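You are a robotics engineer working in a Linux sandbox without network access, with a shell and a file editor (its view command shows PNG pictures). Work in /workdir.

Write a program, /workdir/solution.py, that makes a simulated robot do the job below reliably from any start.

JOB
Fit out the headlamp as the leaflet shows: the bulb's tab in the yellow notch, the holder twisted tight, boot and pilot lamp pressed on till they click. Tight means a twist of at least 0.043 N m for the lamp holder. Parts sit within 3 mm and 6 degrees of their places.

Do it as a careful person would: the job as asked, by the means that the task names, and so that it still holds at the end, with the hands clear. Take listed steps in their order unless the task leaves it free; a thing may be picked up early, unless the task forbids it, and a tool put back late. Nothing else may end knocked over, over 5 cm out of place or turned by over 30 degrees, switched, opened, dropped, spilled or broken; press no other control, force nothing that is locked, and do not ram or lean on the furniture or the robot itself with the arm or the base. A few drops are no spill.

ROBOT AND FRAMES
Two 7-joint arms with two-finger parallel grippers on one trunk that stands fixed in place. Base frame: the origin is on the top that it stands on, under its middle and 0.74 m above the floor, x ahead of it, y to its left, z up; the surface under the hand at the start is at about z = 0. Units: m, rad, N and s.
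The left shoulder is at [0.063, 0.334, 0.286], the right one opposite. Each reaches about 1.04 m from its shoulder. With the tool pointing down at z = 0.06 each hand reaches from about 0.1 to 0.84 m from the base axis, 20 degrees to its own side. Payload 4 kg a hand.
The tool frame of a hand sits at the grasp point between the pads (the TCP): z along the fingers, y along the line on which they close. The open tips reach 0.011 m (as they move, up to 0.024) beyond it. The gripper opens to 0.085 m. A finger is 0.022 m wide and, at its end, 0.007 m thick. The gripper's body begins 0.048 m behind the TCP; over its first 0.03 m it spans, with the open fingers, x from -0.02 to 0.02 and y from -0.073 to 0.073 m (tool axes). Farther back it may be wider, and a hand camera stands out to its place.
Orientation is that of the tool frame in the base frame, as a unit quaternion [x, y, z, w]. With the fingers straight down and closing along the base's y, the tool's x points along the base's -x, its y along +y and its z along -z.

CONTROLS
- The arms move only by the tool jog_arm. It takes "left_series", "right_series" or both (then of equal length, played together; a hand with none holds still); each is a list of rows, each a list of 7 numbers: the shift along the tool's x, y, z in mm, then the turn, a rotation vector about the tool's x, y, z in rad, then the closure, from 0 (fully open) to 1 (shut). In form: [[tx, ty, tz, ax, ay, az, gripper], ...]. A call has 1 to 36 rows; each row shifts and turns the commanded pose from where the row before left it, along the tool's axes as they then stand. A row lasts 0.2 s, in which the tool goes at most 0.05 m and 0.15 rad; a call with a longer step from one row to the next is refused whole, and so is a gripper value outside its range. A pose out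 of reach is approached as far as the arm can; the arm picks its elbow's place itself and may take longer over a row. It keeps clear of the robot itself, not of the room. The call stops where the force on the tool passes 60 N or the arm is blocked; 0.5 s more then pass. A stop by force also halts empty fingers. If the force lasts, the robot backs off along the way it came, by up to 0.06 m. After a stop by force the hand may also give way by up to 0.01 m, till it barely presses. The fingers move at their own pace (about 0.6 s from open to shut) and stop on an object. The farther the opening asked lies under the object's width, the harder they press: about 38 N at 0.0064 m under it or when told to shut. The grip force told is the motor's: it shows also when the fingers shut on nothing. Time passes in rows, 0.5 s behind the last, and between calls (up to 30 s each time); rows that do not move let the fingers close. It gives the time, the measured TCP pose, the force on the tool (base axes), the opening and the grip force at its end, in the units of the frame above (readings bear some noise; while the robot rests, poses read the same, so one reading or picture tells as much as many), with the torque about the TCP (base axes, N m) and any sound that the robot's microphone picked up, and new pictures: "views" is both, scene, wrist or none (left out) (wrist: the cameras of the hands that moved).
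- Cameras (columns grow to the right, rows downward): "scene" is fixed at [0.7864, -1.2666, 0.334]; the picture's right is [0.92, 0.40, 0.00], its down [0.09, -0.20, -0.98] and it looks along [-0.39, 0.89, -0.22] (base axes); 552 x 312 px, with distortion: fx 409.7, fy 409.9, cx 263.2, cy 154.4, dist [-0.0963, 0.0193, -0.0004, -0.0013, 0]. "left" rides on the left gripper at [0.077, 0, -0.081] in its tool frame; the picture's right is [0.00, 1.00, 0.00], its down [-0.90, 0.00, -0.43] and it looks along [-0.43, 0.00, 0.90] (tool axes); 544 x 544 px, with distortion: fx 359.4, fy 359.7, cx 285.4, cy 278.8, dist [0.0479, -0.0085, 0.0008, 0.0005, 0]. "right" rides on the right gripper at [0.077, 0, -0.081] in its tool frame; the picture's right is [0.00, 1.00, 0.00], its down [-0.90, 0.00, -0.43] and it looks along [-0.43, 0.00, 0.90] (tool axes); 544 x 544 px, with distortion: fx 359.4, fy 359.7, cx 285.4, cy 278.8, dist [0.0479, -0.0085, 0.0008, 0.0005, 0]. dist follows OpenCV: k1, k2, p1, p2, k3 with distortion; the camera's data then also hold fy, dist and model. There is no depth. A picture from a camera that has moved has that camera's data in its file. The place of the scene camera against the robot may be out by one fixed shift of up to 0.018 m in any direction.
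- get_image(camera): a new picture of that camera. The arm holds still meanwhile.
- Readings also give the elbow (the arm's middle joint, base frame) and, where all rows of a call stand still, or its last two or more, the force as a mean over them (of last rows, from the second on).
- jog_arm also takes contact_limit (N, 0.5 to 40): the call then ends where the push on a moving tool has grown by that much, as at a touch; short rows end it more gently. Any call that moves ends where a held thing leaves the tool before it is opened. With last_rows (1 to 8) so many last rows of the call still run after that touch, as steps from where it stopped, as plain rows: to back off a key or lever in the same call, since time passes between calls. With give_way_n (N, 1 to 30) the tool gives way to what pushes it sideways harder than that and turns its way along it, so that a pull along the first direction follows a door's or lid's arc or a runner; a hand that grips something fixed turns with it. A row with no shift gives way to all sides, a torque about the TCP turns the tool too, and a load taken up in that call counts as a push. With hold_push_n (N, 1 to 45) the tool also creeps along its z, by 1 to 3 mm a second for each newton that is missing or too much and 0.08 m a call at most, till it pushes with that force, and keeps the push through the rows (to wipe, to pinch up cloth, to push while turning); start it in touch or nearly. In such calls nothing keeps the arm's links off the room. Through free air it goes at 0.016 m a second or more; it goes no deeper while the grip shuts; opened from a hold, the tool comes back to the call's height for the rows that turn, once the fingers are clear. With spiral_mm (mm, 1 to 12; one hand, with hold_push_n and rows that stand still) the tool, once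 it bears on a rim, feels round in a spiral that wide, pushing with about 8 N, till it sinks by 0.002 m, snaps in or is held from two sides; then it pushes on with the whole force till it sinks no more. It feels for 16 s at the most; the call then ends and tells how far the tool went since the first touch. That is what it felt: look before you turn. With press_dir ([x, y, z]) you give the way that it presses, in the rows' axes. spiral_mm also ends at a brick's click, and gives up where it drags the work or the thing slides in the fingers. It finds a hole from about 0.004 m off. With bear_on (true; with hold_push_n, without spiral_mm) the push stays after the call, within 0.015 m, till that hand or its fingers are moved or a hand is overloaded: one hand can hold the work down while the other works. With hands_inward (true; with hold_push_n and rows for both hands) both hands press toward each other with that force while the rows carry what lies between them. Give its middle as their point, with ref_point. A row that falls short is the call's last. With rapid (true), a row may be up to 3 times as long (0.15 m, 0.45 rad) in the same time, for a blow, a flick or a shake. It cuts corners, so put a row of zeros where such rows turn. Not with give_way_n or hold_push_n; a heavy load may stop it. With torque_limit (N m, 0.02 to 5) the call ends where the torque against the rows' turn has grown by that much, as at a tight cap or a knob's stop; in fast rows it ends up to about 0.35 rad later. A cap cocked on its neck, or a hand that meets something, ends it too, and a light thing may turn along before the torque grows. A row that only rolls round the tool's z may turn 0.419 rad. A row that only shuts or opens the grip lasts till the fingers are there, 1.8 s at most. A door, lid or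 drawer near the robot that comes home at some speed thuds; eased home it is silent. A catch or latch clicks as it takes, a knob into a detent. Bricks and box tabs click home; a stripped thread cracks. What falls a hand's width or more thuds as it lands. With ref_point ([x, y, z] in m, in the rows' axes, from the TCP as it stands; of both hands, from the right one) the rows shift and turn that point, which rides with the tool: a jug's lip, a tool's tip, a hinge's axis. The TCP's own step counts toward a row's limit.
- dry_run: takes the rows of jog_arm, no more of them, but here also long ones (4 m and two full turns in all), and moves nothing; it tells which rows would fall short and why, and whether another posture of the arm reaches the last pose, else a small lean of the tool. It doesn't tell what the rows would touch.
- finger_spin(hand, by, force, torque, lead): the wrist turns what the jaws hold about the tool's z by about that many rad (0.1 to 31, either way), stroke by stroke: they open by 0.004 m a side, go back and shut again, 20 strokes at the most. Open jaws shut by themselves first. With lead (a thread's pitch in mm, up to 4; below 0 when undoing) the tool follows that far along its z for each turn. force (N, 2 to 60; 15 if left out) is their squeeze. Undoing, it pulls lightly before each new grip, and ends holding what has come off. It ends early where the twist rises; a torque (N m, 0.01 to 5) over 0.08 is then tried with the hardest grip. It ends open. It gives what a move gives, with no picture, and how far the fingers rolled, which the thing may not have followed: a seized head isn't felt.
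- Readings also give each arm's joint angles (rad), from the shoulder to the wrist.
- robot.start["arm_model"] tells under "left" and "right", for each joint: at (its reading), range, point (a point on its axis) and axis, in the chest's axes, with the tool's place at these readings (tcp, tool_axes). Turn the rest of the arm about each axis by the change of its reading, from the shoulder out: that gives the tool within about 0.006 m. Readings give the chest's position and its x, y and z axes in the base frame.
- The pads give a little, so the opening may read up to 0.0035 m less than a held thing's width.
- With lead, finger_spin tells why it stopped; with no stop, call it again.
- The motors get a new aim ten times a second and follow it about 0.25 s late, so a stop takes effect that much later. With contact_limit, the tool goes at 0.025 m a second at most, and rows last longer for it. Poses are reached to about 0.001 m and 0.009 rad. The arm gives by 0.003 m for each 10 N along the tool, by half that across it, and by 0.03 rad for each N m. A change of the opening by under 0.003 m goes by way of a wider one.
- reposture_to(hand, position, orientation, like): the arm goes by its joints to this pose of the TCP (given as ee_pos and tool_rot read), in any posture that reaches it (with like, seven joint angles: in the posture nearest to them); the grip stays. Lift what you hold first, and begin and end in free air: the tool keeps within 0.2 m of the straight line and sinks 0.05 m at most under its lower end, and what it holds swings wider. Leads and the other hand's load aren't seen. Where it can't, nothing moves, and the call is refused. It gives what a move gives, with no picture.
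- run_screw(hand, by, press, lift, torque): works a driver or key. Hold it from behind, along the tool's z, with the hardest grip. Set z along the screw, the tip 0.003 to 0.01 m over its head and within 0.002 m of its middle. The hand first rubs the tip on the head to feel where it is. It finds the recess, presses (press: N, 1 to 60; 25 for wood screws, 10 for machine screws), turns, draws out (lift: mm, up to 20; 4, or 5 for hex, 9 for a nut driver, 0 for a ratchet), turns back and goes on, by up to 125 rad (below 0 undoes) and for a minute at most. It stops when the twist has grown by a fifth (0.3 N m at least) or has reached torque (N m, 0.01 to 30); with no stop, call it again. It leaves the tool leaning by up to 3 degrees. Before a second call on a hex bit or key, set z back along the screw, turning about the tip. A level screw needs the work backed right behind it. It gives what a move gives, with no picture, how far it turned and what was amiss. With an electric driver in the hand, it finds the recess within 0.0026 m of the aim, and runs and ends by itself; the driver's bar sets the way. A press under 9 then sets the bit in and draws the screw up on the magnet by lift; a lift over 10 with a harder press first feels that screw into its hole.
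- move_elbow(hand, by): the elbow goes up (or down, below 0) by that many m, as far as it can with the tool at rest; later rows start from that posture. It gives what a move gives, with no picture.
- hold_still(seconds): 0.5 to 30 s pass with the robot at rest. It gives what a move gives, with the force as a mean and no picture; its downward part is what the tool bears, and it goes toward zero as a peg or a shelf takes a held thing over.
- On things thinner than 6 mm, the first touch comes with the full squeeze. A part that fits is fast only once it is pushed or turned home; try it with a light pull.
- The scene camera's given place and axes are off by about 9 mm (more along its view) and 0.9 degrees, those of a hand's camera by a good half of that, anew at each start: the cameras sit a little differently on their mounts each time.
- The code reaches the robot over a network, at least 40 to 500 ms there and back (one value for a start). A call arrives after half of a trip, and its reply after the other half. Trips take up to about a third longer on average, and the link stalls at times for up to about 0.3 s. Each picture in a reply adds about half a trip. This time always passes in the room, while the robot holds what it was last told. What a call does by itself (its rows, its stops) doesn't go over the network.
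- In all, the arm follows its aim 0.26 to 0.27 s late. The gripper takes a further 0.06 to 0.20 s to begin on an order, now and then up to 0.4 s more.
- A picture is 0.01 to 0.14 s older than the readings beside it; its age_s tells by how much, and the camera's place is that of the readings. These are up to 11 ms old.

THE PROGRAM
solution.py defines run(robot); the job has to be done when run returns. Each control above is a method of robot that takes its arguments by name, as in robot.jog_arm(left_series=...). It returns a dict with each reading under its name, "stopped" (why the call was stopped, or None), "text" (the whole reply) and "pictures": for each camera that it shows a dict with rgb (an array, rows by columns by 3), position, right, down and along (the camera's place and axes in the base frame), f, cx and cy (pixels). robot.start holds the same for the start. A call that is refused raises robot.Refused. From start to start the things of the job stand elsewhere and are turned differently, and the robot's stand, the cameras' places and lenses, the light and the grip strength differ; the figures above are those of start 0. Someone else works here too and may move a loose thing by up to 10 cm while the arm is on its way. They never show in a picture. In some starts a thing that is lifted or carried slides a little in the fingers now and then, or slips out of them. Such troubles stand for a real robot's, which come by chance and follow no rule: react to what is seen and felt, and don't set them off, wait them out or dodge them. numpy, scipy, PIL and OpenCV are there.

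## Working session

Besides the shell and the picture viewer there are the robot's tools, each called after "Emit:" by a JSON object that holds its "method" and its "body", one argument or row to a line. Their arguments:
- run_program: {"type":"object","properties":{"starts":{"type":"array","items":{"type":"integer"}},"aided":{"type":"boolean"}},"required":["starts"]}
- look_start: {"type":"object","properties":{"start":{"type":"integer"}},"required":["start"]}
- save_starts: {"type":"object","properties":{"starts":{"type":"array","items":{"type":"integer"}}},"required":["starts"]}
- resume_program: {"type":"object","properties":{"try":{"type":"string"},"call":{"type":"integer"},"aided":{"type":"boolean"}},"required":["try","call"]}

Start 0 reads:
time_s: 0.0
left_ee_pos: [0.4581, -0.0368, 0.3633]
left_tool_rot: [0.0, 1.0, 0.0, 0.0]
left_ft_force: [-0.3, -0.2, 0.2]
left_ft_torque: [0.01, -0.02, 0.03]
left_opening: 0.0851
left_gripper_force: 0.0
left_joint angles: [0.642, 0.588, -0.229, 0.88, 0.127, 1.684, 2.323]
left_elbow: [0.2481, 0.1946, 0.6367]
right_ee_pos: [0.4314, -0.6165, 0.2716]
right_tool_rot: [-0.001, 1.0, 0.0, 0.0]
right_ft_force: [-0.5, -0.1, -0.5]
right_ft_torque: [-0.02, 0.01, 0.02]
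right_opening: 0.085
right_gripper_force: 0.2
right_joint angles: [-0.471, 0.414, 0.284, 1.461, -0.119, 1.285, -2.374]
right_elbow: [0.2112, -0.415, 0.6715]
chest position: [-0.0002, 0.0, 0.2859]
chest axes: [[1.0, 0.0004, 0.0], [-0.0004, 1.0, 0.0], [0.0, 0.0, 1.0]]
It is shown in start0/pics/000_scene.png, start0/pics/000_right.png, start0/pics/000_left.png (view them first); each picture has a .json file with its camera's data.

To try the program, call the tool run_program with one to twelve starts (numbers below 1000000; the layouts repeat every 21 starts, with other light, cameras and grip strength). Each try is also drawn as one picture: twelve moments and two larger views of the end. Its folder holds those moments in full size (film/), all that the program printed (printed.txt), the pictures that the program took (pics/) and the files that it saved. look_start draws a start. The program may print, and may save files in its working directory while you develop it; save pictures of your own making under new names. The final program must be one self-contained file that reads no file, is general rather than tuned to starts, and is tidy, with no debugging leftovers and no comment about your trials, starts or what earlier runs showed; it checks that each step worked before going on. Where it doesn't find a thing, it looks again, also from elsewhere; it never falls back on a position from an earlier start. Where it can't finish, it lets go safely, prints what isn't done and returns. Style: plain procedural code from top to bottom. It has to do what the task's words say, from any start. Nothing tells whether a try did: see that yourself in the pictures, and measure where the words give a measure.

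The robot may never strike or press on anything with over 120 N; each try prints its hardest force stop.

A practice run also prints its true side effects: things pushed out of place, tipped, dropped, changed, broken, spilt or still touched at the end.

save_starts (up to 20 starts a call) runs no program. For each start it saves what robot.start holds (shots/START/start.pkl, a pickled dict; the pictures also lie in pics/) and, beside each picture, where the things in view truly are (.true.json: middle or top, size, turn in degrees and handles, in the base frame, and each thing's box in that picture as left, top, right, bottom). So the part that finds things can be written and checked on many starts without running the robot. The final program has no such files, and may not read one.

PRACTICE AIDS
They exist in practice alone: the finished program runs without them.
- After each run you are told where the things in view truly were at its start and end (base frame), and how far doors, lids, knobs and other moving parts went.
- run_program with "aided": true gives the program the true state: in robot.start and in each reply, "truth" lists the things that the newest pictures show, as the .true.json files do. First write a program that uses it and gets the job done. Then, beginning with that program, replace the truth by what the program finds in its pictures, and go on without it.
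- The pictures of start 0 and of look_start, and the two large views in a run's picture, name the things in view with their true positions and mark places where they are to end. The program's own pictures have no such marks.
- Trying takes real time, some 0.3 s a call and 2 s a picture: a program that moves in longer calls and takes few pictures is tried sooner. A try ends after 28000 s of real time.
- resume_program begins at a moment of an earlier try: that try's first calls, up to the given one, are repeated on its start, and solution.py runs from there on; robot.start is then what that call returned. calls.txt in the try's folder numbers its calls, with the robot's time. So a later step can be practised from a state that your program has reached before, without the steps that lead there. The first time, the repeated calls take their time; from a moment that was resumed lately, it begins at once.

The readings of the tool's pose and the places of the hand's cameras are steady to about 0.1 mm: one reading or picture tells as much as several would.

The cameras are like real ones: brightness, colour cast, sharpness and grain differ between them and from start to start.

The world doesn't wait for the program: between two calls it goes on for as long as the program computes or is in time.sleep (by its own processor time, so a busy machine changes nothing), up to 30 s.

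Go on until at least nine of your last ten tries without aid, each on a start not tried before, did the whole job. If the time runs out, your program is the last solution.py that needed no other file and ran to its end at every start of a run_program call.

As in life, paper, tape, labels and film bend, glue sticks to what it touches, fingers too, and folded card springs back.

```bash
cd /workdir; ls -laR . | head -50; for f in start0/pics/*.json; do echo $f; cat $f; echo; done; nproc; free -g; python3 -V; pip list 2>/dev/null
```

```text
.:
total 16
drwxr-xr-x  4 agent agent 4096 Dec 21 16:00 .
drwxr-xr-x 22 root  root  4096 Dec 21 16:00 ..
drwxr-xr-x  2 agent agent 4096 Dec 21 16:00 pics
drwxr-xr-x  3 agent agent 4096 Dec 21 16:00 start0

./pics:
total 8
drwxr-xr-x 2 agent agent 4096 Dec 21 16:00 .
drwxr-xr-x 4 agent agent 4096 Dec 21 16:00 ..

./start0:
total 12
drwxr-xr-x 3 agent agent 4096 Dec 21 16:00 .
drwxr-xr-x 4 agent agent 4096 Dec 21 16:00 ..
drwxr-xr-x 2 agent agent 4096 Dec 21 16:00 pics

./start0/pics:
total 888
drwxr-xr-x 2 agent agent   4096 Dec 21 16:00 .
drwxr-xr-x 3 agent agent   4096 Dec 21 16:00 ..
-rw-r--r-- 1 agent agent    275 Jan  1  1970 000_left.json
-rw-r--r-- 1 agent agent 328724 Jan  1  1970 000_left.png
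-rw-r--r-- 1 agent agent    276 Jan  1  1970 000_right.json
-rw-r--r-- 1 agent agent 335491 Jan  1  1970 000_right.png
-rw-r--r-- 1 agent agent    276 Jan  1  1970 000_scene.json
-rw-r--r-- 1 agent agent 220619 Jan  1  1970 000_scene.png
start0/pics/000_left.json
{"position": [0.382, -0.0374, 0.4444], "right": [-0.0002, 1.0, -0.0016], "down": [0.9027, 0.0008, 0.4302], "along": [0.4302, -0.0013, -0.9027], "f": 359.4, "cx": 285.4, "cy": 278.8, "fy": 359.7, "dist": [0.0479, -0.0085, 0.0008, 0.0005, 0], "model": "radial", "age_s": 0.021}
start0/pics/000_right.json
{"position": [0.3543, -0.6155, 0.3527], "right": [-0.0005, 1.0, -0.0018], "down": [0.9027, 0.0012, 0.4304], "along": [0.4304, -0.0014, -0.9027], "f": 359.4, "cx": 285.4, "cy": 278.8, "fy": 359.7, "dist": [0.0479, -0.0085, 0.0008, 0.0005, 0], "model": "radial", "age_s": 0.053}
start0/pics/000_scene.json
{"position": [0.7864, -1.2666, 0.334], "right": [0.9167, 0.3996, 0.0], "down": [0.0885, -0.203, -0.9752], "along": [-0.3897, 0.8939, -0.2215], "f": 409.7, "cx": 263.2, "cy": 154.4, "fy": 409.9, "dist": [-0.0963, 0.0193, -0.0004, -0.0013, 0], "model": "radial", "age_s": 0.026}
2
               total        used        free      shared  buff/cache   available
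Mem:               3           0           3           0           0           3
Swap:              0           0           0
Python 3.13.15
```

View /workdir/start0/pics/000_scene.png

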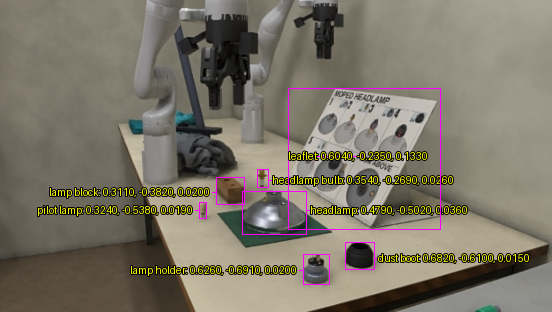

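View /workdir/start0/pics/000_left.png

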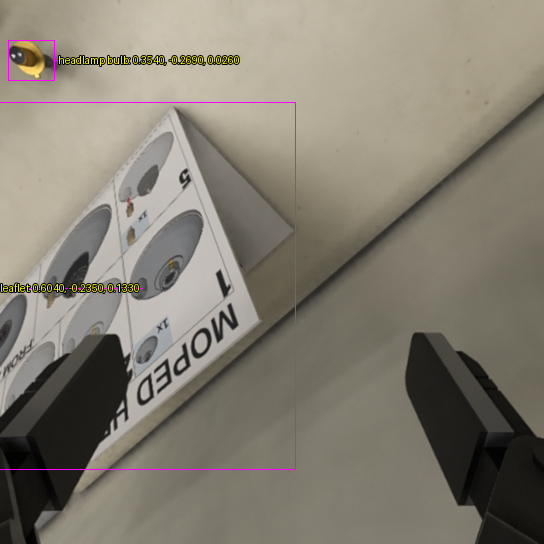

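View /workdir/start0/pics/000_right.png

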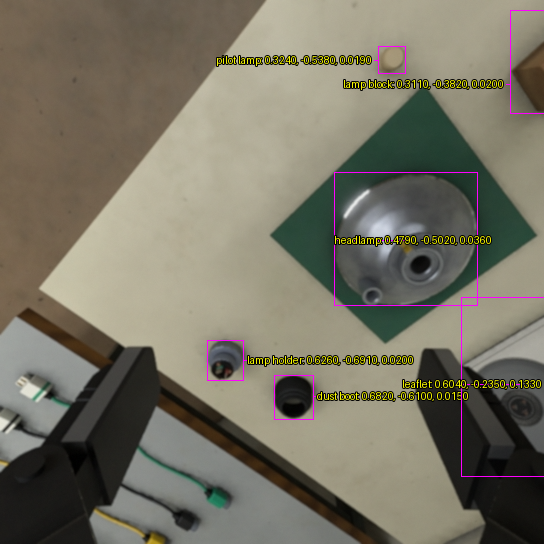

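Emit:
{"method": "save_starts", "body": {
  "starts": [0,1,2,3,4,5,6,7,8,9,10,11,12,13,14,15,16,17,18,19]
}}

```text
shots/0: start.pkl, pics/000_scene.true.json, pics/000_right.true.json, pics/000_left.true.json
shots/1: start.pkl, pics/000_scene.true.json, pics/000_right.true.json, pics/000_left.true.json
shots/2: start.pkl, pics/000_scene.true.json, pics/000_right.true.json, pics/000_left.true.json
shots/3: start.pkl, pics/000_scene.true.json, pics/000_right.true.json, pics/000_left.true.json
shots/4: start.pkl, pics/000_scene.true.json, pics/000_right.true.json, pics/000_left.true.json
shots/5: start.pkl, pics/000_scene.true.json, pics/000_right.true.json, pics/000_left.true.json
shots/6: start.pkl, pics/000_scene.true.json, pics/000_right.true.json, pics/000_left.true.json
shots/7: start.pkl, pics/000_scene.true.json, pics/000_right.true.json, pics/000_left.true.json
shots/8: start.pkl, pics/000_scene.true.json, pics/000_right.true.json, pics/000_left.true.json
shots/9: start.pkl, pics/000_scene.true.json, pics/000_right.true.json, pics/000_left.true.json
shots/10: start.pkl, pics/000_scene.true.json, pics/000_right.true.json, pics/000_left.true.json
shots/11: start.pkl, pics/000_scene.true.json, pics/000_right.true.json, pics/000_left.true.json
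shots/12: start.pkl, pics/000_scene.true.json, pics/000_right.true.json, pics/000_left.true.json
shots/13: start.pkl, pics/000_scene.true.json, pics/000_right.true.json, pics/000_left.true.json
shots/14: start.pkl, pics/000_scene.true.json, pics/000_right.true.json, pics/000_left.true.json
shots/15: start.pkl, pics/000_scene.true.json, pics/000_right.true.json, pics/000_left.true.json
shots/16: start.pkl, pics/000_scene.true.json, pics/000_right.true.json, pics/000_left.true.json
shots/17: start.pkl, pics/000_scene.true.json, pics/000_right.true.json, pics/000_left.true.json
shots/18: start.pkl, pics/000_scene.true.json, pics/000_right.true.json, pics/000_left.true.json
shots/19: start.pkl, pics/000_scene.true.json, pics/000_right.true.json, pics/000_left.true.json
```

Emit:
{"method": "look_start", "body": {
  "start": 1
}}

```text
time_s: 0.0
left_ee_pos: [0.4527, -0.0799, 0.3305]
left_tool_rot: [0.0, 1.0, 0.0, 0.0]
left_ft_force: [-0.7, 0.2, -0.5]
left_ft_torque: [-0.03, -0.01, 0.0]
left_opening: 0.0854
left_gripper_force: 0.0
left_joint angles: [0.784, 0.649, -0.049, 0.862, 0.03, 1.63, 2.321]
left_elbow: [0.2438, 0.1551, 0.6225]
right_ee_pos: [0.4285, -0.5913, 0.2806]
right_tool_rot: [0.0, 1.0, 0.0, 0.0]
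right_ft_force: [0.0, 0.4, -0.3]
right_ft_torque: [0.02, -0.01, 0.0]
right_opening: 0.0852
right_gripper_force: 0.1
right_joint angles: [-0.38, 0.37, 0.346, 1.501, -0.127, 1.292, -2.402]
right_elbow: [0.201, -0.3941, 0.6765]
chest position: [-0.0, -0.0, 0.2856]
chest axes: [[1.0, 0.0, 0.0], [0.0, 1.0, 0.0], [0.0, 0.0, 1.0]]
pictures: runs/002_start1/pics/000_scene.png, runs/002_start1/pics/000_right.png, runs/002_start1/pics/000_left.png
```

```bash
cd /workdir; ls shots/0 shots/0/pics; for f in shots/0/pics/*.true.json; do echo $f; cat $f; echo; done; python3 -c "
import pickle
d=pickle.load(open('shots/0/start.pkl','rb'))
for k,v in d.items():
    if k=='pictures':
        for c,p in v.items(): print(c,{a:(b if a!='rgb' else b.shape) for a,b in p.items()})
    else: print(k,v)
"; python3 -c "import numpy, scipy, cv2, PIL; print(numpy.__version__, scipy.__version__, cv2.__version__, PIL.__version__)"; python3 -c "import matplotlib"
```

```text
shots/0:
pics
start.pkl

shots/0/pics:
000_left.json
000_left.png
000_left.true.json
000_right.json
000_right.png
000_right.true.json
000_scene.json
000_scene.png
000_scene.true.json
shots/0/pics/000_left.true.json
{"time_s": 0.0, "things": [{"name": "headlamp", "centre": [0.479, -0.502, 0.036], "size": [0.136, 0.136, 0.067], "yaw": -48.0, "tilt": 0, "foot_top_z": [0.003, 0.07]}, {"name": "headlamp bulb", "centre": [0.354, -0.269, 0.026], "size": [0.027, 0.03, 0.052], "yaw": 102.0, "tilt": 0, "foot_top_z": [0.0, 0.052], "box": [8, 40, 54, 80]}, {"name": "lamp holder", "centre": [0.626, -0.691, 0.02], "size": [0.041, 0.041, 0.04], "yaw": -9.0, "tilt": 0, "foot_top_z": [0.0, 0.04]}, {"name": "dust boot", "centre": [0.682, -0.61, 0.015], "size": [0.048, 0.048, 0.03], "yaw": -43.0, "tilt": 0, "foot_top_z": [0.0, 0.03]}, {"name": "pilot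 lamp", "centre": [0.324, -0.538, 0.019], "size": [0.016, 0.016, 0.037], "yaw": -86.0, "tilt": 0, "foot_top_z": [0.0, 0.037]}, {"name": "lamp block", "centre": [0.311, -0.382, 0.02], "size": [0.1, 0.044, 0.04], "yaw": -45.0, "tilt": 0, "foot_top_z": [0.0, 0.04]}, {"name": "leaflet", "centre": [0.604, -0.235, 0.133], "size": [0.42, 0.193, 0.265], "yaw": -47.0, "tilt": 0, "foot_top_z": [0.0, 0.265], "box": [-5, 102, 295, 469]}]}
shots/0/pics/000_right.true.json
{"time_s": 0.0, "things": [{"name": "headlamp", "centre": [0.479, -0.502, 0.036], "size": [0.136, 0.136, 0.067], "yaw": -48.0, "tilt": 0, "foot_top_z": [0.003, 0.07], "box": [334, 172, 477, 305]}, {"name": "headlamp bulb", "centre": [0.354, -0.269, 0.026], "size": [0.027, 0.03, 0.052], "yaw": 102.0, "tilt": 0, "foot_top_z": [0.0, 0.052]}, {"name": "lamp holder", "centre": [0.626, -0.691, 0.02], "size": [0.041, 0.041, 0.04], "yaw": -9.0, "tilt": 0, "foot_top_z": [0.0, 0.04], "box": [207, 340, 243, 380]}, {"name": "dust boot", "centre": [0.682, -0.61, 0.015], "size": [0.048, 0.048, 0.03], "yaw": -43.0, "tilt": 0, "foot_top_z": [0.0, 0.03], "box": [274, 375, 313, 419]}, {"name": "pilot lamp", "centre": [0.324, -0.538, 0.019], "size": [0.016, 0.016, 0.037], "yaw": -86.0, "tilt": 0, "foot_top_z": [0.0, 0.037], "box": [378, 46, 405, 73]}, {"name": "lamp block", "centre": [0.311, -0.382, 0.02], "size": [0.1, 0.044, 0.04], "yaw": -45.0, "tilt": 0, "foot_top_z": [0.0, 0.04], "box": [510, 10, 578, 113]}, {"name": "leaflet", "centre": [0.604, -0.235, 0.133], "size": [0.42, 0.193, 0.265], "yaw": -47.0, "tilt": 0, "foot_top_z": [0.0, 0.265], "box": [461, 297, 577, 476]}]}
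shots/0/pics/000_scene.true.json
{"time_s": 0.0, "things": [{"name": "headlamp", "centre": [0.479, -0.502, 0.036], "size": [0.136, 0.136, 0.067], "yaw": -48.0, "tilt": 0, "foot_top_z": [0.003, 0.07], "box": [242, 191, 306, 234]}, {"name": "headlamp bulb", "centre": [0.354, -0.269, 0.026], "size": [0.027, 0.03, 0.052], "yaw": 102.0, "tilt": 0, "foot_top_z": [0.0, 0.052], "box": [257, 169, 268, 187]}, {"name": "lamp holder", "centre": [0.626, -0.691, 0.02], "size": [0.041, 0.041, 0.04], "yaw": -9.0, "tilt": 0, "foot_top_z": [0.0, 0.04], "box": [303, 254, 329, 284]}, {"name": "dust boot", "centre": [0.682, -0.61, 0.015], "size": [0.048, 0.048, 0.03], "yaw": -43.0, "tilt": 0, "foot_top_z": [0.0, 0.03], "box": [345, 242, 374, 269]}, {"name": "pilot lamp", "centre": [0.324, -0.538, 0.019], "size": [0.016, 0.016, 0.037], "yaw": -86.0, "tilt": 0, "foot_top_z": [0.0, 0.037], "box": [199, 202, 206, 218]}, {"name": "lamp block", "centre": [0.311, -0.382, 0.02], "size": [0.1, 0.044, 0.04], "yaw": -45.0, "tilt": 0, "foot_top_z": [0.0, 0.04], "box": [216, 177, 244, 204]}, {"name": "leaflet", "centre": [0.604, -0.235, 0.133], "size": [0.42, 0.193, 0.265], "yaw": -47.0, "tilt": 0, "foot_top_z": [0.0, 0.265], "box": [288, 88, 440, 229]}]}
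stopped None
text time_s: 0.0
left_ee_pos: [0.4581, -0.0368, 0.3633]
left_tool_rot: [0.0, 1.0, 0.0, 0.0]
left_ft_force: [-0.3, -0.2, 0.2]
left_ft_torque: [0.01, -0.02, 0.03]
left_opening: 0.0851
left_gripper_force: 0.0
left_joint angles: [0.642, 0.588, -0.229, 0.88, 0.127, 1.684, 2.323]
left_elbow: [0.2481, 0.1946, 0.6367]
right_ee_pos: [0.4314, -0.6165, 0.2716]
right_tool_rot: [-0.001, 1.0, 0.0, 0.0]
right_ft_force: [-0.5, -0.1, -0.5]
right_ft_torque: [-0.02, 0.01, 0.02]
right_opening: 0.085
right_gripper_force: 0.2
right_joint angles: [-0.471, 0.414, 0.284, 1.461, -0.119, 1.285, -2.374]
right_elbow: [0.2112, -0.415, 0.6715]
chest position: [-0.0002, 0.0, 0.2859]
chest axes: [[1.0, 0.0004, 0.0], [-0.0004, 1.0, 0.0], [0.0, 0.0, 1.0]]
time_s 0.0
left_ee_pos [0.4581, -0.0368, 0.3633]
left_tool_rot [0.0, 1.0, 0.0, 0.0]
left_ft_force [-0.3, -0.2, 0.2]
left_ft_torque [0.01, -0.02, 0.03]
left_opening 0.0851
left_gripper_force 0.0
left_joint angles [0.642, 0.588, -0.229, 0.88, 0.127, 1.684, 2.323]
left_elbow [0.2481, 0.1946, 0.6367]
right_ee_pos [0.4314, -0.6165, 0.2716]
right_tool_rot [-0.001, 1.0, 0.0, 0.0]
right_ft_force [-0.5, -0.1, -0.5]
right_ft_torque [-0.02, 0.01, 0.02]
right_opening 0.085
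right_gripper_force 0.2
right_joint angles [-0.471, 0.414, 0.284, 1.461, -0.119, 1.285, -2.374]
right_elbow [0.2112, -0.415, 0.6715]
chest position [-0.0002, 0.0, 0.2859]
chest axes [[1.0, 0.0004, 0.0], [-0.0004, 1.0, 0.0], [0.0, 0.0, 1.0]]
scene {'position': array([ 0.7864, -1.2666,  0.334 ]), 'right': array([0.9167, 0.3996, 0.    ]), 'down': array([ 0.0885, -0.203 , -0.9752]), 'along': array([-0.3897,  0.8939, -0.2215]), 'f': 409.7, 'cx': 263.2, 'cy': 154.4, 'fy': 409.9, 'dist': array([-0.0963,  0.0193, -0.0004, -0.0013,  0.    ]), 'model': 'radial', 'age_s': 0.026, 'rgb': (312, 552, 3)}
right {'position': array([ 0.3543, -0.6155,  0.3527]), 'right': array([-5.0e-04,  1.0e+00, -1.8e-03]), 'down': array([0.9027, 0.0012, 0.4304]), 'along': array([ 0.4304, -0.0014, -0.9027]), 'f': 359.4, 'cx': 285.4, 'cy': 278.8, 'fy': 359.7, 'dist': array([ 0.0479, -0.0085,  0.0008,  0.0005,  0.    ]), 'model': 'radial', 'age_s': 0.053, 'rgb': (544, 544, 3)}
left {'position': array([ 0.382 , -0.0374,  0.4444]), 'right': array([-2.0e-04,  1.0e+00, -1.6e-03]), 'down': array([9.027e-01, 8.000e-04, 4.302e-01]), 'along': array([ 0.4302, -0.0013, -0.9027]), 'f': 359.4, 'cx': 285.4, 'cy': 278.8, 'fy': 359.7, 'dist': array([ 0.0479, -0.0085,  0.0008,  0.0005,  0.    ]), 'model': 'radial', 'age_s': 0.021, 'rgb': (544, 544, 3)}
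arm_model {'left': {'at': [0.64158, 0.58887, -0.22777, 0.87982, 0.12654, 1.68407, 2.32356], 'range': [[-3.05433, 3.05433], [-2.19911, 2.19911], [-3.05433, 3.05433], [0.03491, 2.53073], [-3.05433, 3.05433], [-2.04204, 2.04204], [-3.05433, 3.05433]], 'point': [[0.06, 0.33, -0.1283], [0.0632, 0.3343, 0.0], [0.1606, 0.2695, 0.175], [0.2496, 0.1953, 0.3507], [0.3865, 0.04, 0.3751], [0.4584, -0.0369, 0.3871], [0.4583, -0.0371, 0.2196]], 'axis': [[0.0, 0.0, -1.0], [0.5984, 0.8012, 0.0], [0.4449, -0.3324, 0.8316], [0.7335, 0.668, -0.1254], [0.6796, -0.7249, 0.1131], [0.7295, 0.6839, 0.0], [0.0, -0.0001, -1.0]], 'slides': [False, False, False, False, False, False, False], 'tcp': [0.4583, -0.0371, 0.0776], 'tool_axes': [[-1.0, -0.0004, 0.0], [-0.0004, 1.0, -0.0001], [0.0, -0.0001, -1.0]]}, 'right': {'at': [-0.47089, 0.41294, 0.28536, 1.46049, -0.11798, 1.28509, -2.37435], 'range': [[-3.05433, 3.05433], [-2.19911, 2.19911], [-3.05433, 3.05433], [0.03491, 2.53073], [-3.05433, 3.05433], [-2.04204, 2.04204], [-3.05433, 3.05433]], 'point': [[0.06, -0.33, -0.1283], [0.0576, -0.3348, 0.0], [0.1299, -0.3788, 0.1927], [0.2094, -0.4124, 0.3847], [0.3576, -0.5464, 0.3253], [0.431, -0.6168, 0.2954], [0.4311, -0.6167, 0.128]], 'axis': [[0.0, 0.0, 1.0], [0.4536, 0.8912, 0.0], [-0.3576, 0.182, -0.916], [0.6651, 0.7382, -0.1129], [-0.691, 0.6656, 0.2818], [0.6938, 0.7202, 0.0], [-0.0001, 0.0, 1.0]], 'slides': [False, False, False, False, False, False, False], 'tcp': [0.4311, -0.6167, -0.0141], 'tool_axes': [[-1.0, -0.0005, -0.0001], [-0.0005, 1.0, 0.0], [0.0001, 0.0, -1.0]]}}
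2.3.5 1.16.1 4.12.0 12.3.0Traceback (most recent call last):
  File "<string>", line 1, in <module>
    import matplotlib
ModuleNotFoundError: No module named 'matplotlib'
```

```bash
cd /workdir; mkdir -p tmp; cat > tools.py <<'E'
import numpy as np, cv2, pickle, json, glob
from PIL import Image
def montage(ims, cols, path, scale=1.0, labels=None):
    h=max(i.shape[0] for i in ims); w=max(i.shape[1] for i in ims)
    rows=(len(ims)+cols-1)//cols
    out=np.zeros((rows*h,cols*w,3),np.uint8)
    for k,i in enumerate(ims):
        if i.ndim==2: i=np.dstack([i]*3)
        i=np.ascontiguousarray(i).copy()
        if labels: cv2.putText(i,str(labels[k]),(4,18),0,0.6,(255,255,0),2)
        r,c=divmod(k,cols); out[r*h:r*h+i.shape[0],c*w:c*w+i.shape[1]]=i
    if scale!=1: out=cv2.resize(out,None,fx=scale,fy=scale,interpolation=cv2.INTER_AREA if scale<1 else cv2.INTER_CUBIC)
    Image.fromarray(out).save(path)
def load(s): return pickle.load(open(f'/workdir/shots/{s}/start.pkl','rb'))
E
python3 -c "
from tools import *
montage([load(s)['pictures']['scene']['rgb'] for s in range(20)],4,'tmp/scenes.png',0.85,list(range(20)))
montage([load(s)['pictures']['right']['rgb'] for s in range(20)],5,'tmp/rights.png',0.7,list(range(20)))
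"
```

```text
(no output)
```

View /workdir/tmp/scenes.png

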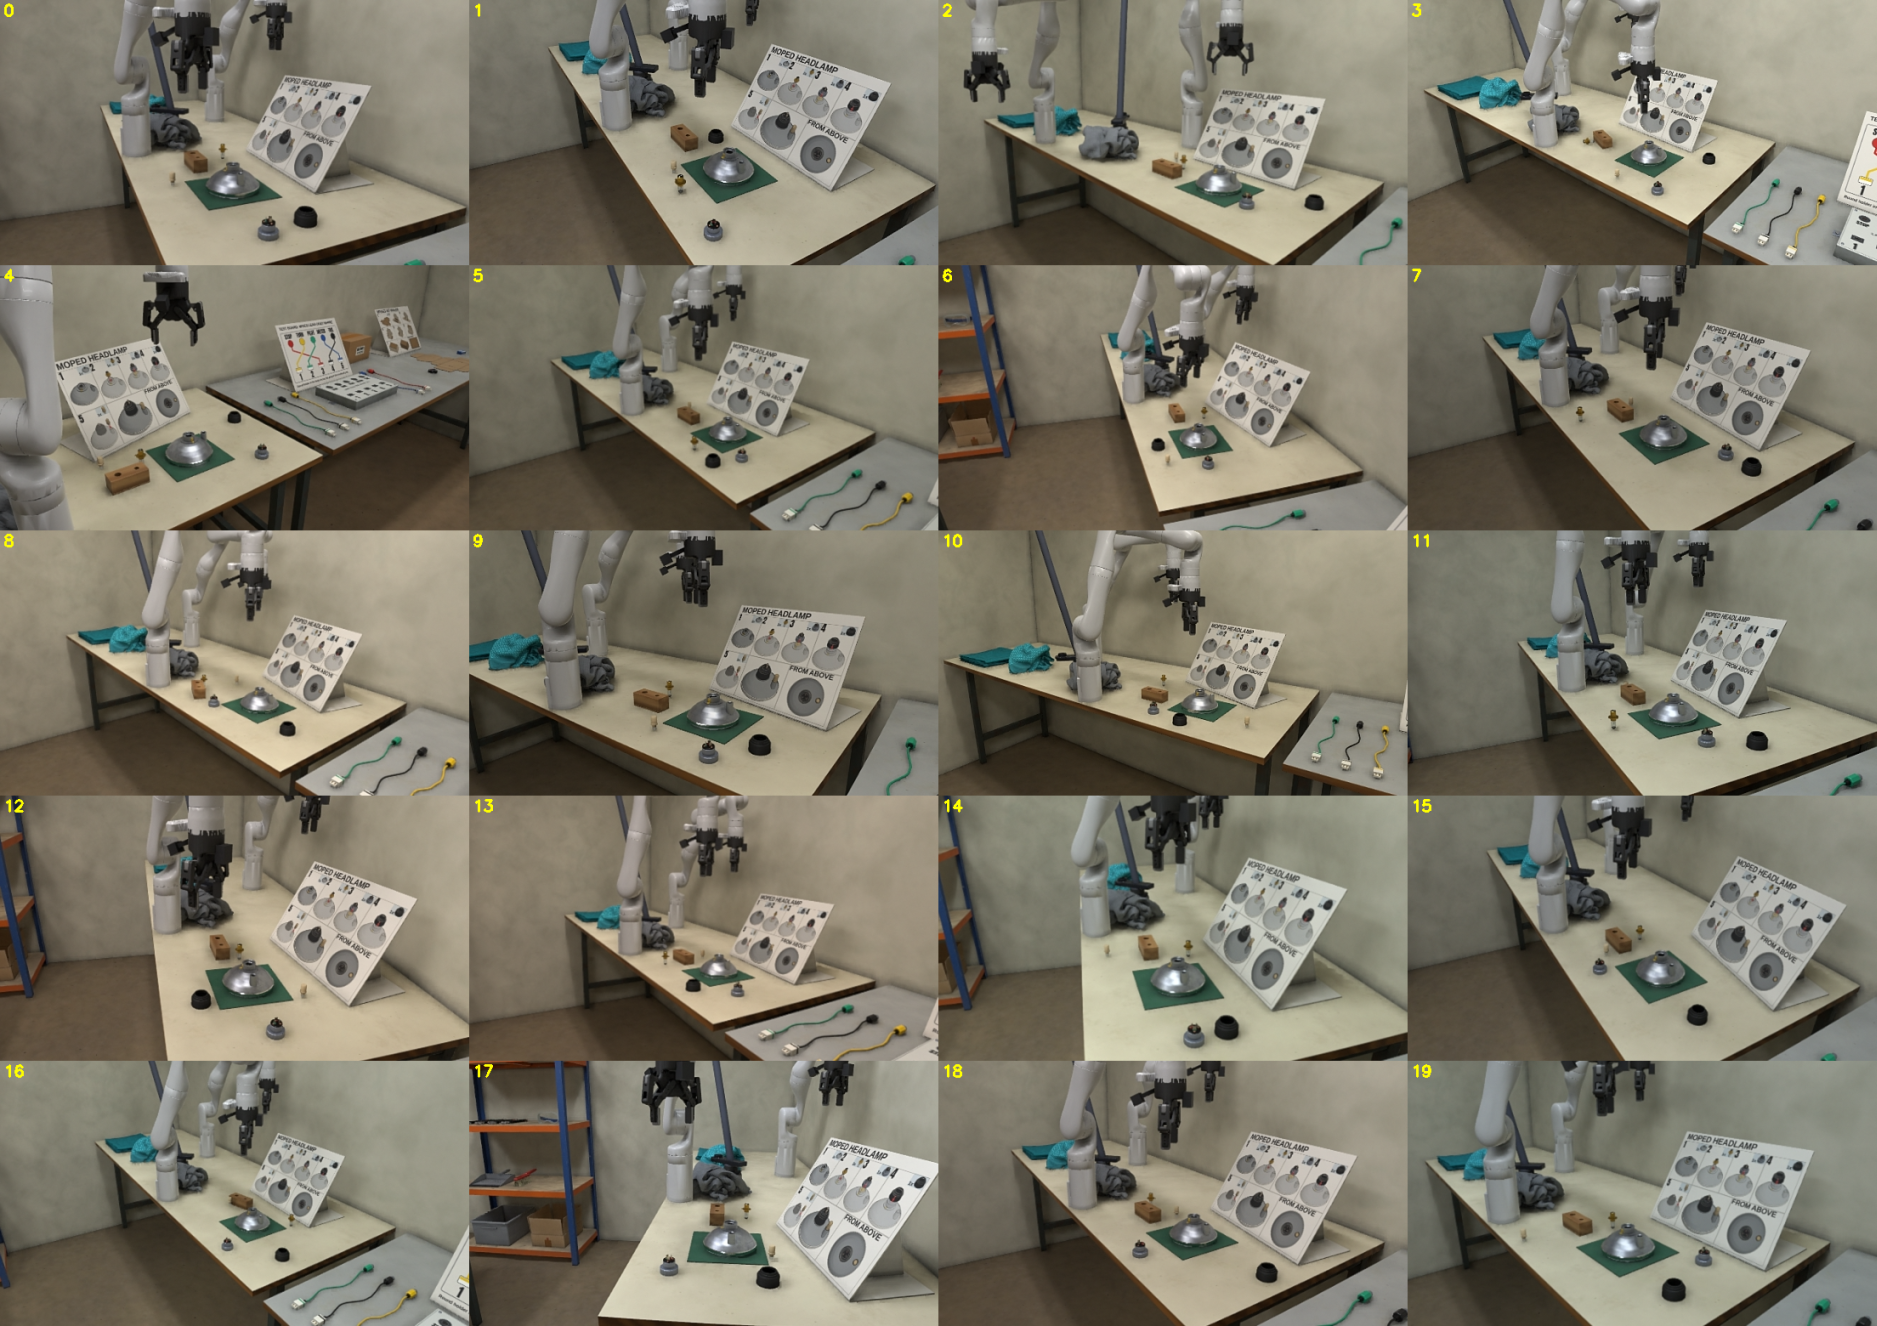

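View /workdir/tmp/rights.png

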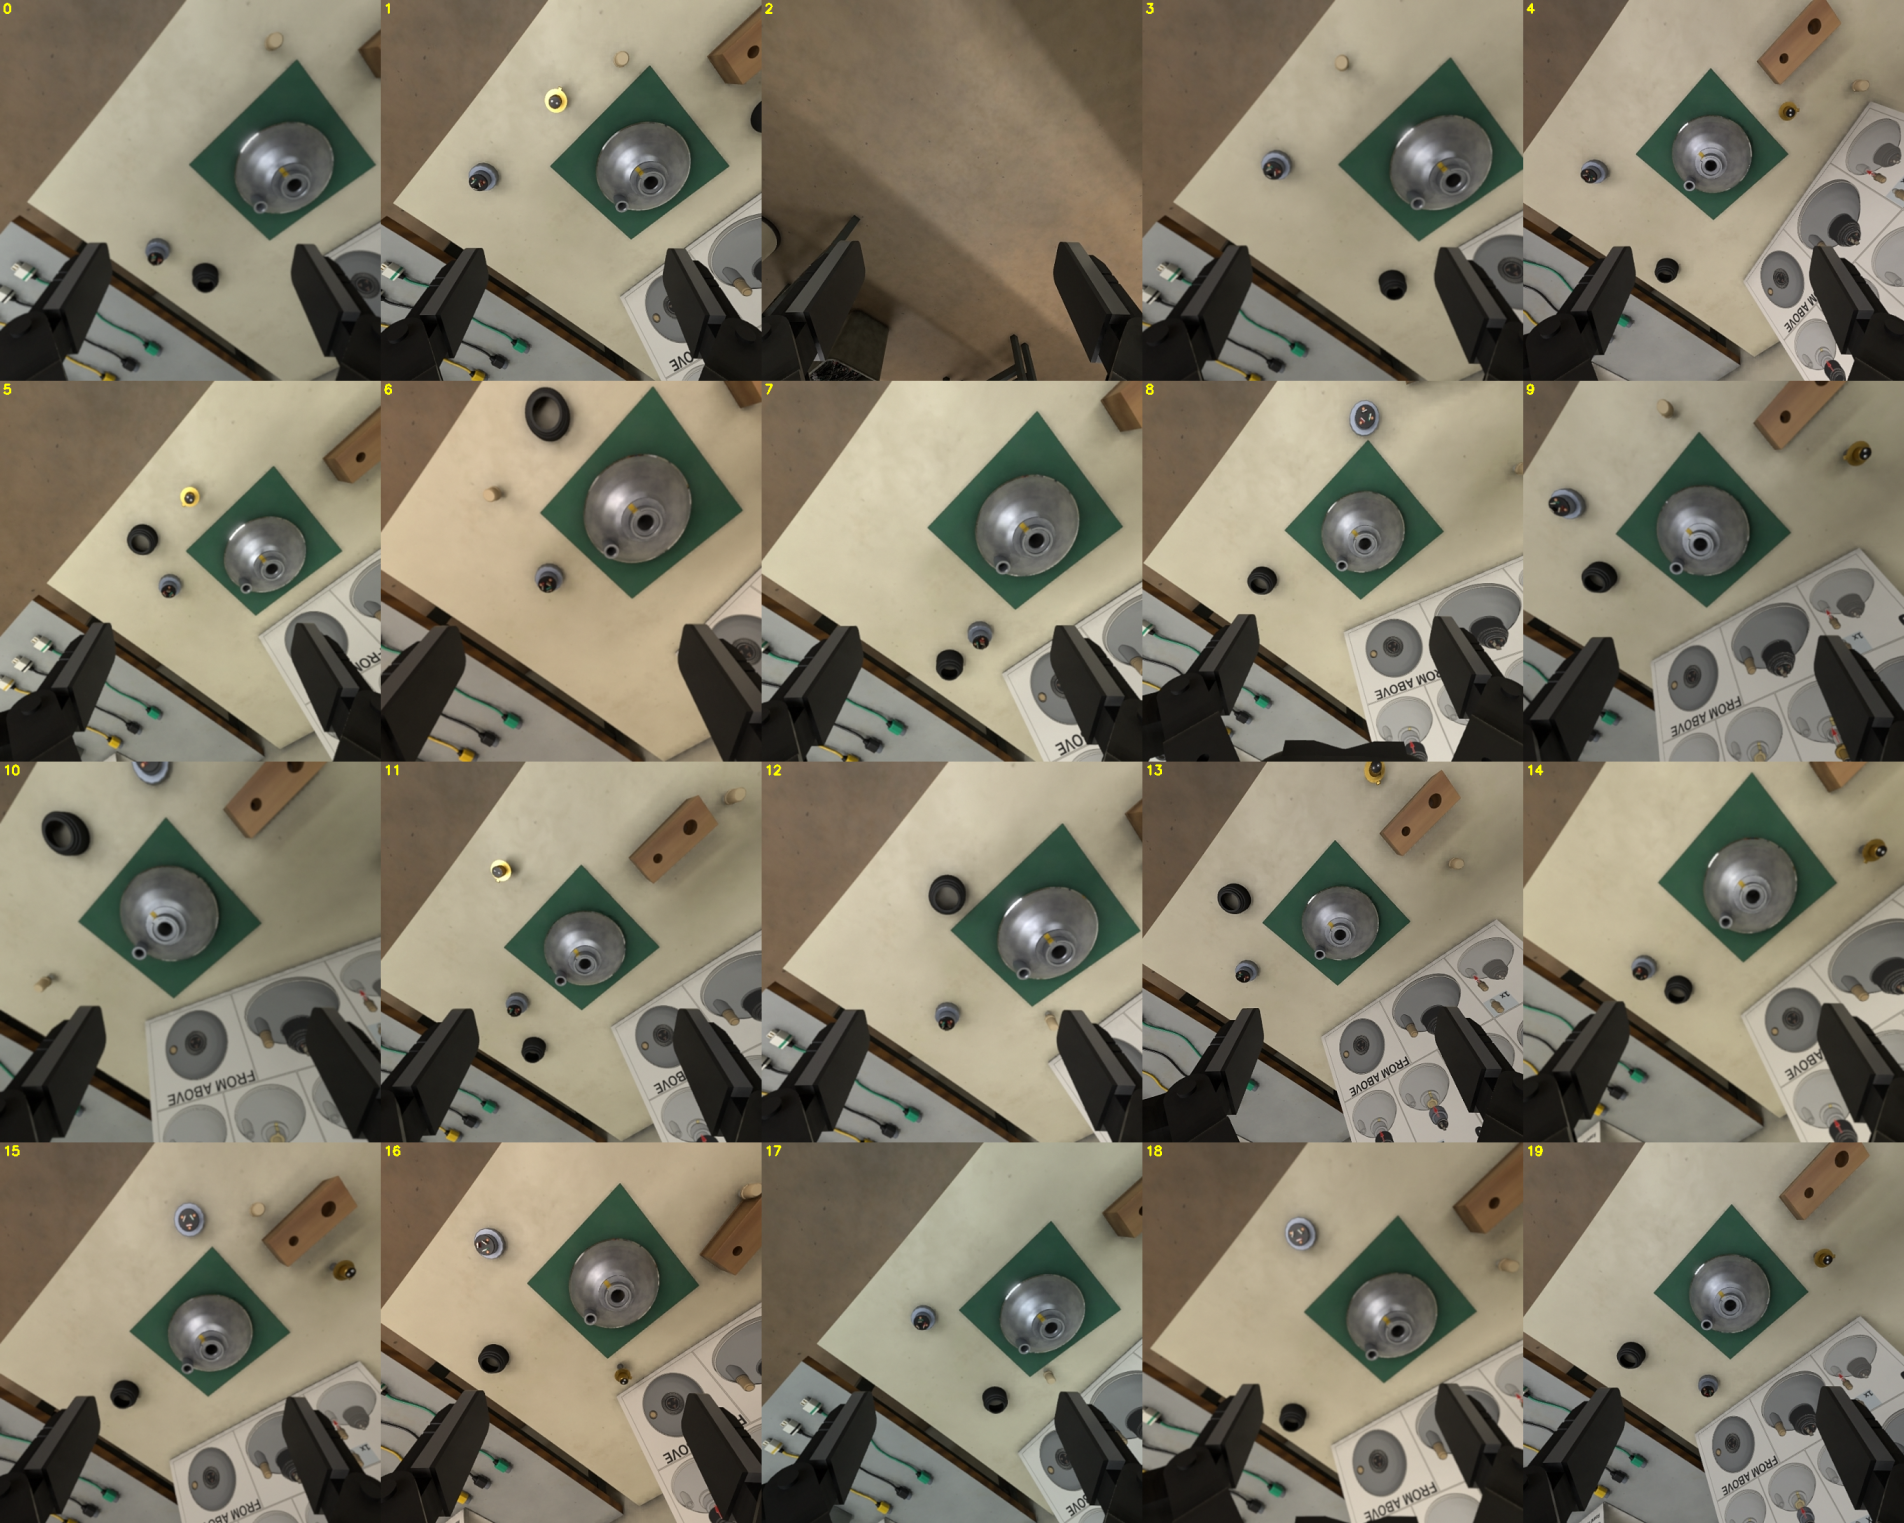

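```bash
cd /workdir; python3 -c "
from tools import *
for s in range(20):
    t=json.load(open(f'shots/{s}/pics/000_scene.true.json'))['things']
    d=load(s)
    print(s, d['left_ee_pos'], d['right_ee_pos'], d['pictures']['scene']['position'])
    print('   ',' | '.join(f\"{x['name'][-6:]} {x['centre'][0]:.3f} {x['centre'][1]:.3f} {x['yaw']:.0f}\" for x in t))
    if s<20: print('   ',[ (x['size'],x['foot_top_z']) for x in t if x['name']!='leaflet'][:6] if s<4 else '')
"
```

```text
0 [0.4581, -0.0368, 0.3633] [0.4314, -0.6165, 0.2716] [ 0.7864 -1.2666  0.334 ]
    adlamp 0.479 -0.502 -48 | p bulb 0.354 -0.269 102 | holder 0.626 -0.691 -9 | t boot 0.682 -0.610 -43 | t lamp 0.324 -0.538 -86 |  block 0.311 -0.382 -45 | eaflet 0.604 -0.235 -47
    [([0.136, 0.136, 0.067], [0.003, 0.07]), ([0.027, 0.03, 0.052], [0.0, 0.052]), ([0.041, 0.041, 0.04], [0.0, 0.04]), ([0.048, 0.048, 0.03], [0.0, 0.03]), ([0.016, 0.016, 0.037], [0.0, 0.037]), ([0.1, 0.044, 0.04], [0.0, 0.04])]
1 [0.4527, -0.0799, 0.3305] [0.4285, -0.5913, 0.2806] [ 0.6046 -1.2773  0.5412]
    adlamp 0.474 -0.499 -42 | p bulb 0.377 -0.619 -112 | holder 0.489 -0.737 9 | t boot 0.401 -0.333 -4 | t lamp 0.333 -0.542 3 |  block 0.311 -0.382 -45 | eaflet 0.650 -0.302 -42
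    [([0.136, 0.136, 0.067], [0.003, 0.07]), ([0.027, 0.03, 0.052], [0.0, 0.052]), ([0.041, 0.041, 0.04], [0.0, 0.04]), ([0.048, 0.048, 0.03], [0.0, 0.03]), ([0.016, 0.016, 0.037], [0.0, 0.037]), ([0.1, 0.044, 0.04], [0.0, 0.04])]
2 [0.4151, 0.4339, 0.3385] [0.499, -0.3354, 0.2442] [1.517  0.2912 0.3603]
    adlamp 0.568 0.400 48 | p bulb 0.394 0.296 -90 | holder 0.693 0.463 16 | t boot 0.683 0.645 101 | t lamp 0.302 0.269 175 | eaflet 0.351 0.547 45 |  block 0.452 0.241 45
    [([0.136, 0.136, 0.067], [0.003, 0.07]), ([0.027, 0.03, 0.052], [0.0, 0.052]), ([0.041, 0.041, 0.04], [0.0, 0.04]), ([0.048, 0.048, 0.03], [0.0, 0.03]), ([0.016, 0.016, 0.037], [0.0, 0.037]), ([0.1, 0.044, 0.04], [0.0, 0.04])]
3 [0.4589, -0.0293, 0.3636] [0.432, -0.6275, 0.2678] [ 0.3206 -1.6592  0.6453]
    adlamp 0.471 -0.496 -47 | p bulb 0.238 -0.350 122 | holder 0.474 -0.723 -5 | t boot 0.695 -0.539 -86 | t lamp 0.346 -0.631 -24 | eaflet 0.578 -0.246 -49 |  block 0.295 -0.351 -66
    [([0.136, 0.136, 0.067], [0.003, 0.07]), ([0.027, 0.03, 0.052], [-0.01, 0.036]), ([0.041, 0.041, 0.04], [0.0, 0.04]), ([0.048, 0.048, 0.03], [0.0, 0.03]), ([0.016, 0.016, 0.037], [0.0, 0.037]), ([0.1, 0.044, 0.04], [0.0, 0.04])]
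4 [0.4559, -0.0604, 0.3637] [0.4308, -0.4846, 0.3484] [-0.3704 -0.7311  0.5351]
    adlamp 0.474 -0.502 -45 | p bulb 0.398 -0.384 -173 | holder 0.505 -0.710 -147 | t boot 0.727 -0.603 146 | t lamp 0.365 -0.281 118 |  block 0.311 -0.382 -45 | eaflet 0.619 -0.258 -26
    
5 [0.4596, -0.0192, 0.3635] [0.4017, -0.61, 0.3284] [ 0.5804 -1.6581  0.5696]
    adlamp 0.479 -0.503 -44 | p bulb 0.380 -0.627 50 | holder 0.539 -0.666 -162 | t boot 0.452 -0.706 -151 | t lamp 0.295 -0.276 -12 |  block 0.311 -0.382 -45 | eaflet 0.574 -0.277 -45
    
6 [0.4565, -0.0579, 0.3638] [0.472, -0.5862, 0.2761] [ 0.9406 -1.5012  0.6907]
    adlamp 0.473 -0.510 -46 | p bulb 0.417 -0.335 105 | holder 0.567 -0.629 177 | t boot 0.366 -0.617 -148 | t lamp 0.447 -0.688 -18 | eaflet 0.586 -0.229 -31 |  block 0.311 -0.382 -45
    
7 [0.4565, -0.0549, 0.3635] [0.4615, -0.5915, 0.2685] [ 0.5996 -1.3624  0.5071]
    adlamp 0.474 -0.502 -45 | p bulb 0.200 -0.454 -135 | holder 0.652 -0.558 72 | t boot 0.715 -0.609 -58 | t lamp 0.332 -0.314 -148 |  block 0.311 -0.382 -45 | eaflet 0.667 -0.297 -46
    
8 [0.4526, -0.0815, 0.2948] [0.4384, -0.535, 0.3296] [ 0.4854 -1.6407  0.505 ]
    adlamp 0.476 -0.504 -42 | p bulb 0.253 -0.354 61 | holder 0.315 -0.509 -130 | t boot 0.566 -0.683 -11 | t lamp 0.377 -0.282 39 | eaflet 0.665 -0.304 -61 |  block 0.241 -0.414 -73
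    
9 [0.4508, -0.0897, 0.2822] [0.4436, -0.4745, 0.3063] [ 0.3359 -1.3442  0.3693]Traceback (most recent call last):
  File "<string>", line 7, in <module>
    print('   ',' | '.join(f"{x['name'][-6:]} {x['centre'][0]:.3f} {x['centre'][1]:.3f} {x['yaw']:.0f}" for x in t))
                ~~~~~~~~~~^^^^^^^^^^^^^^^^^^^^^^^^^^^^^^^^^^^^^^^^^^^^^^^^^^^^^^^^^^^^^^^^^^^^^^^^^^^^^^^^^^^^^^^^^
  File "<string>", line 7, in <genexpr>
    print('   ',' | '.join(f"{x['name'][-6:]} {x['centre'][0]:.3f} {x['centre'][1]:.3f} {x['yaw']:.0f}" for x in t))
                                                                                         ~^^^^^^^
KeyError: 'yaw'
```

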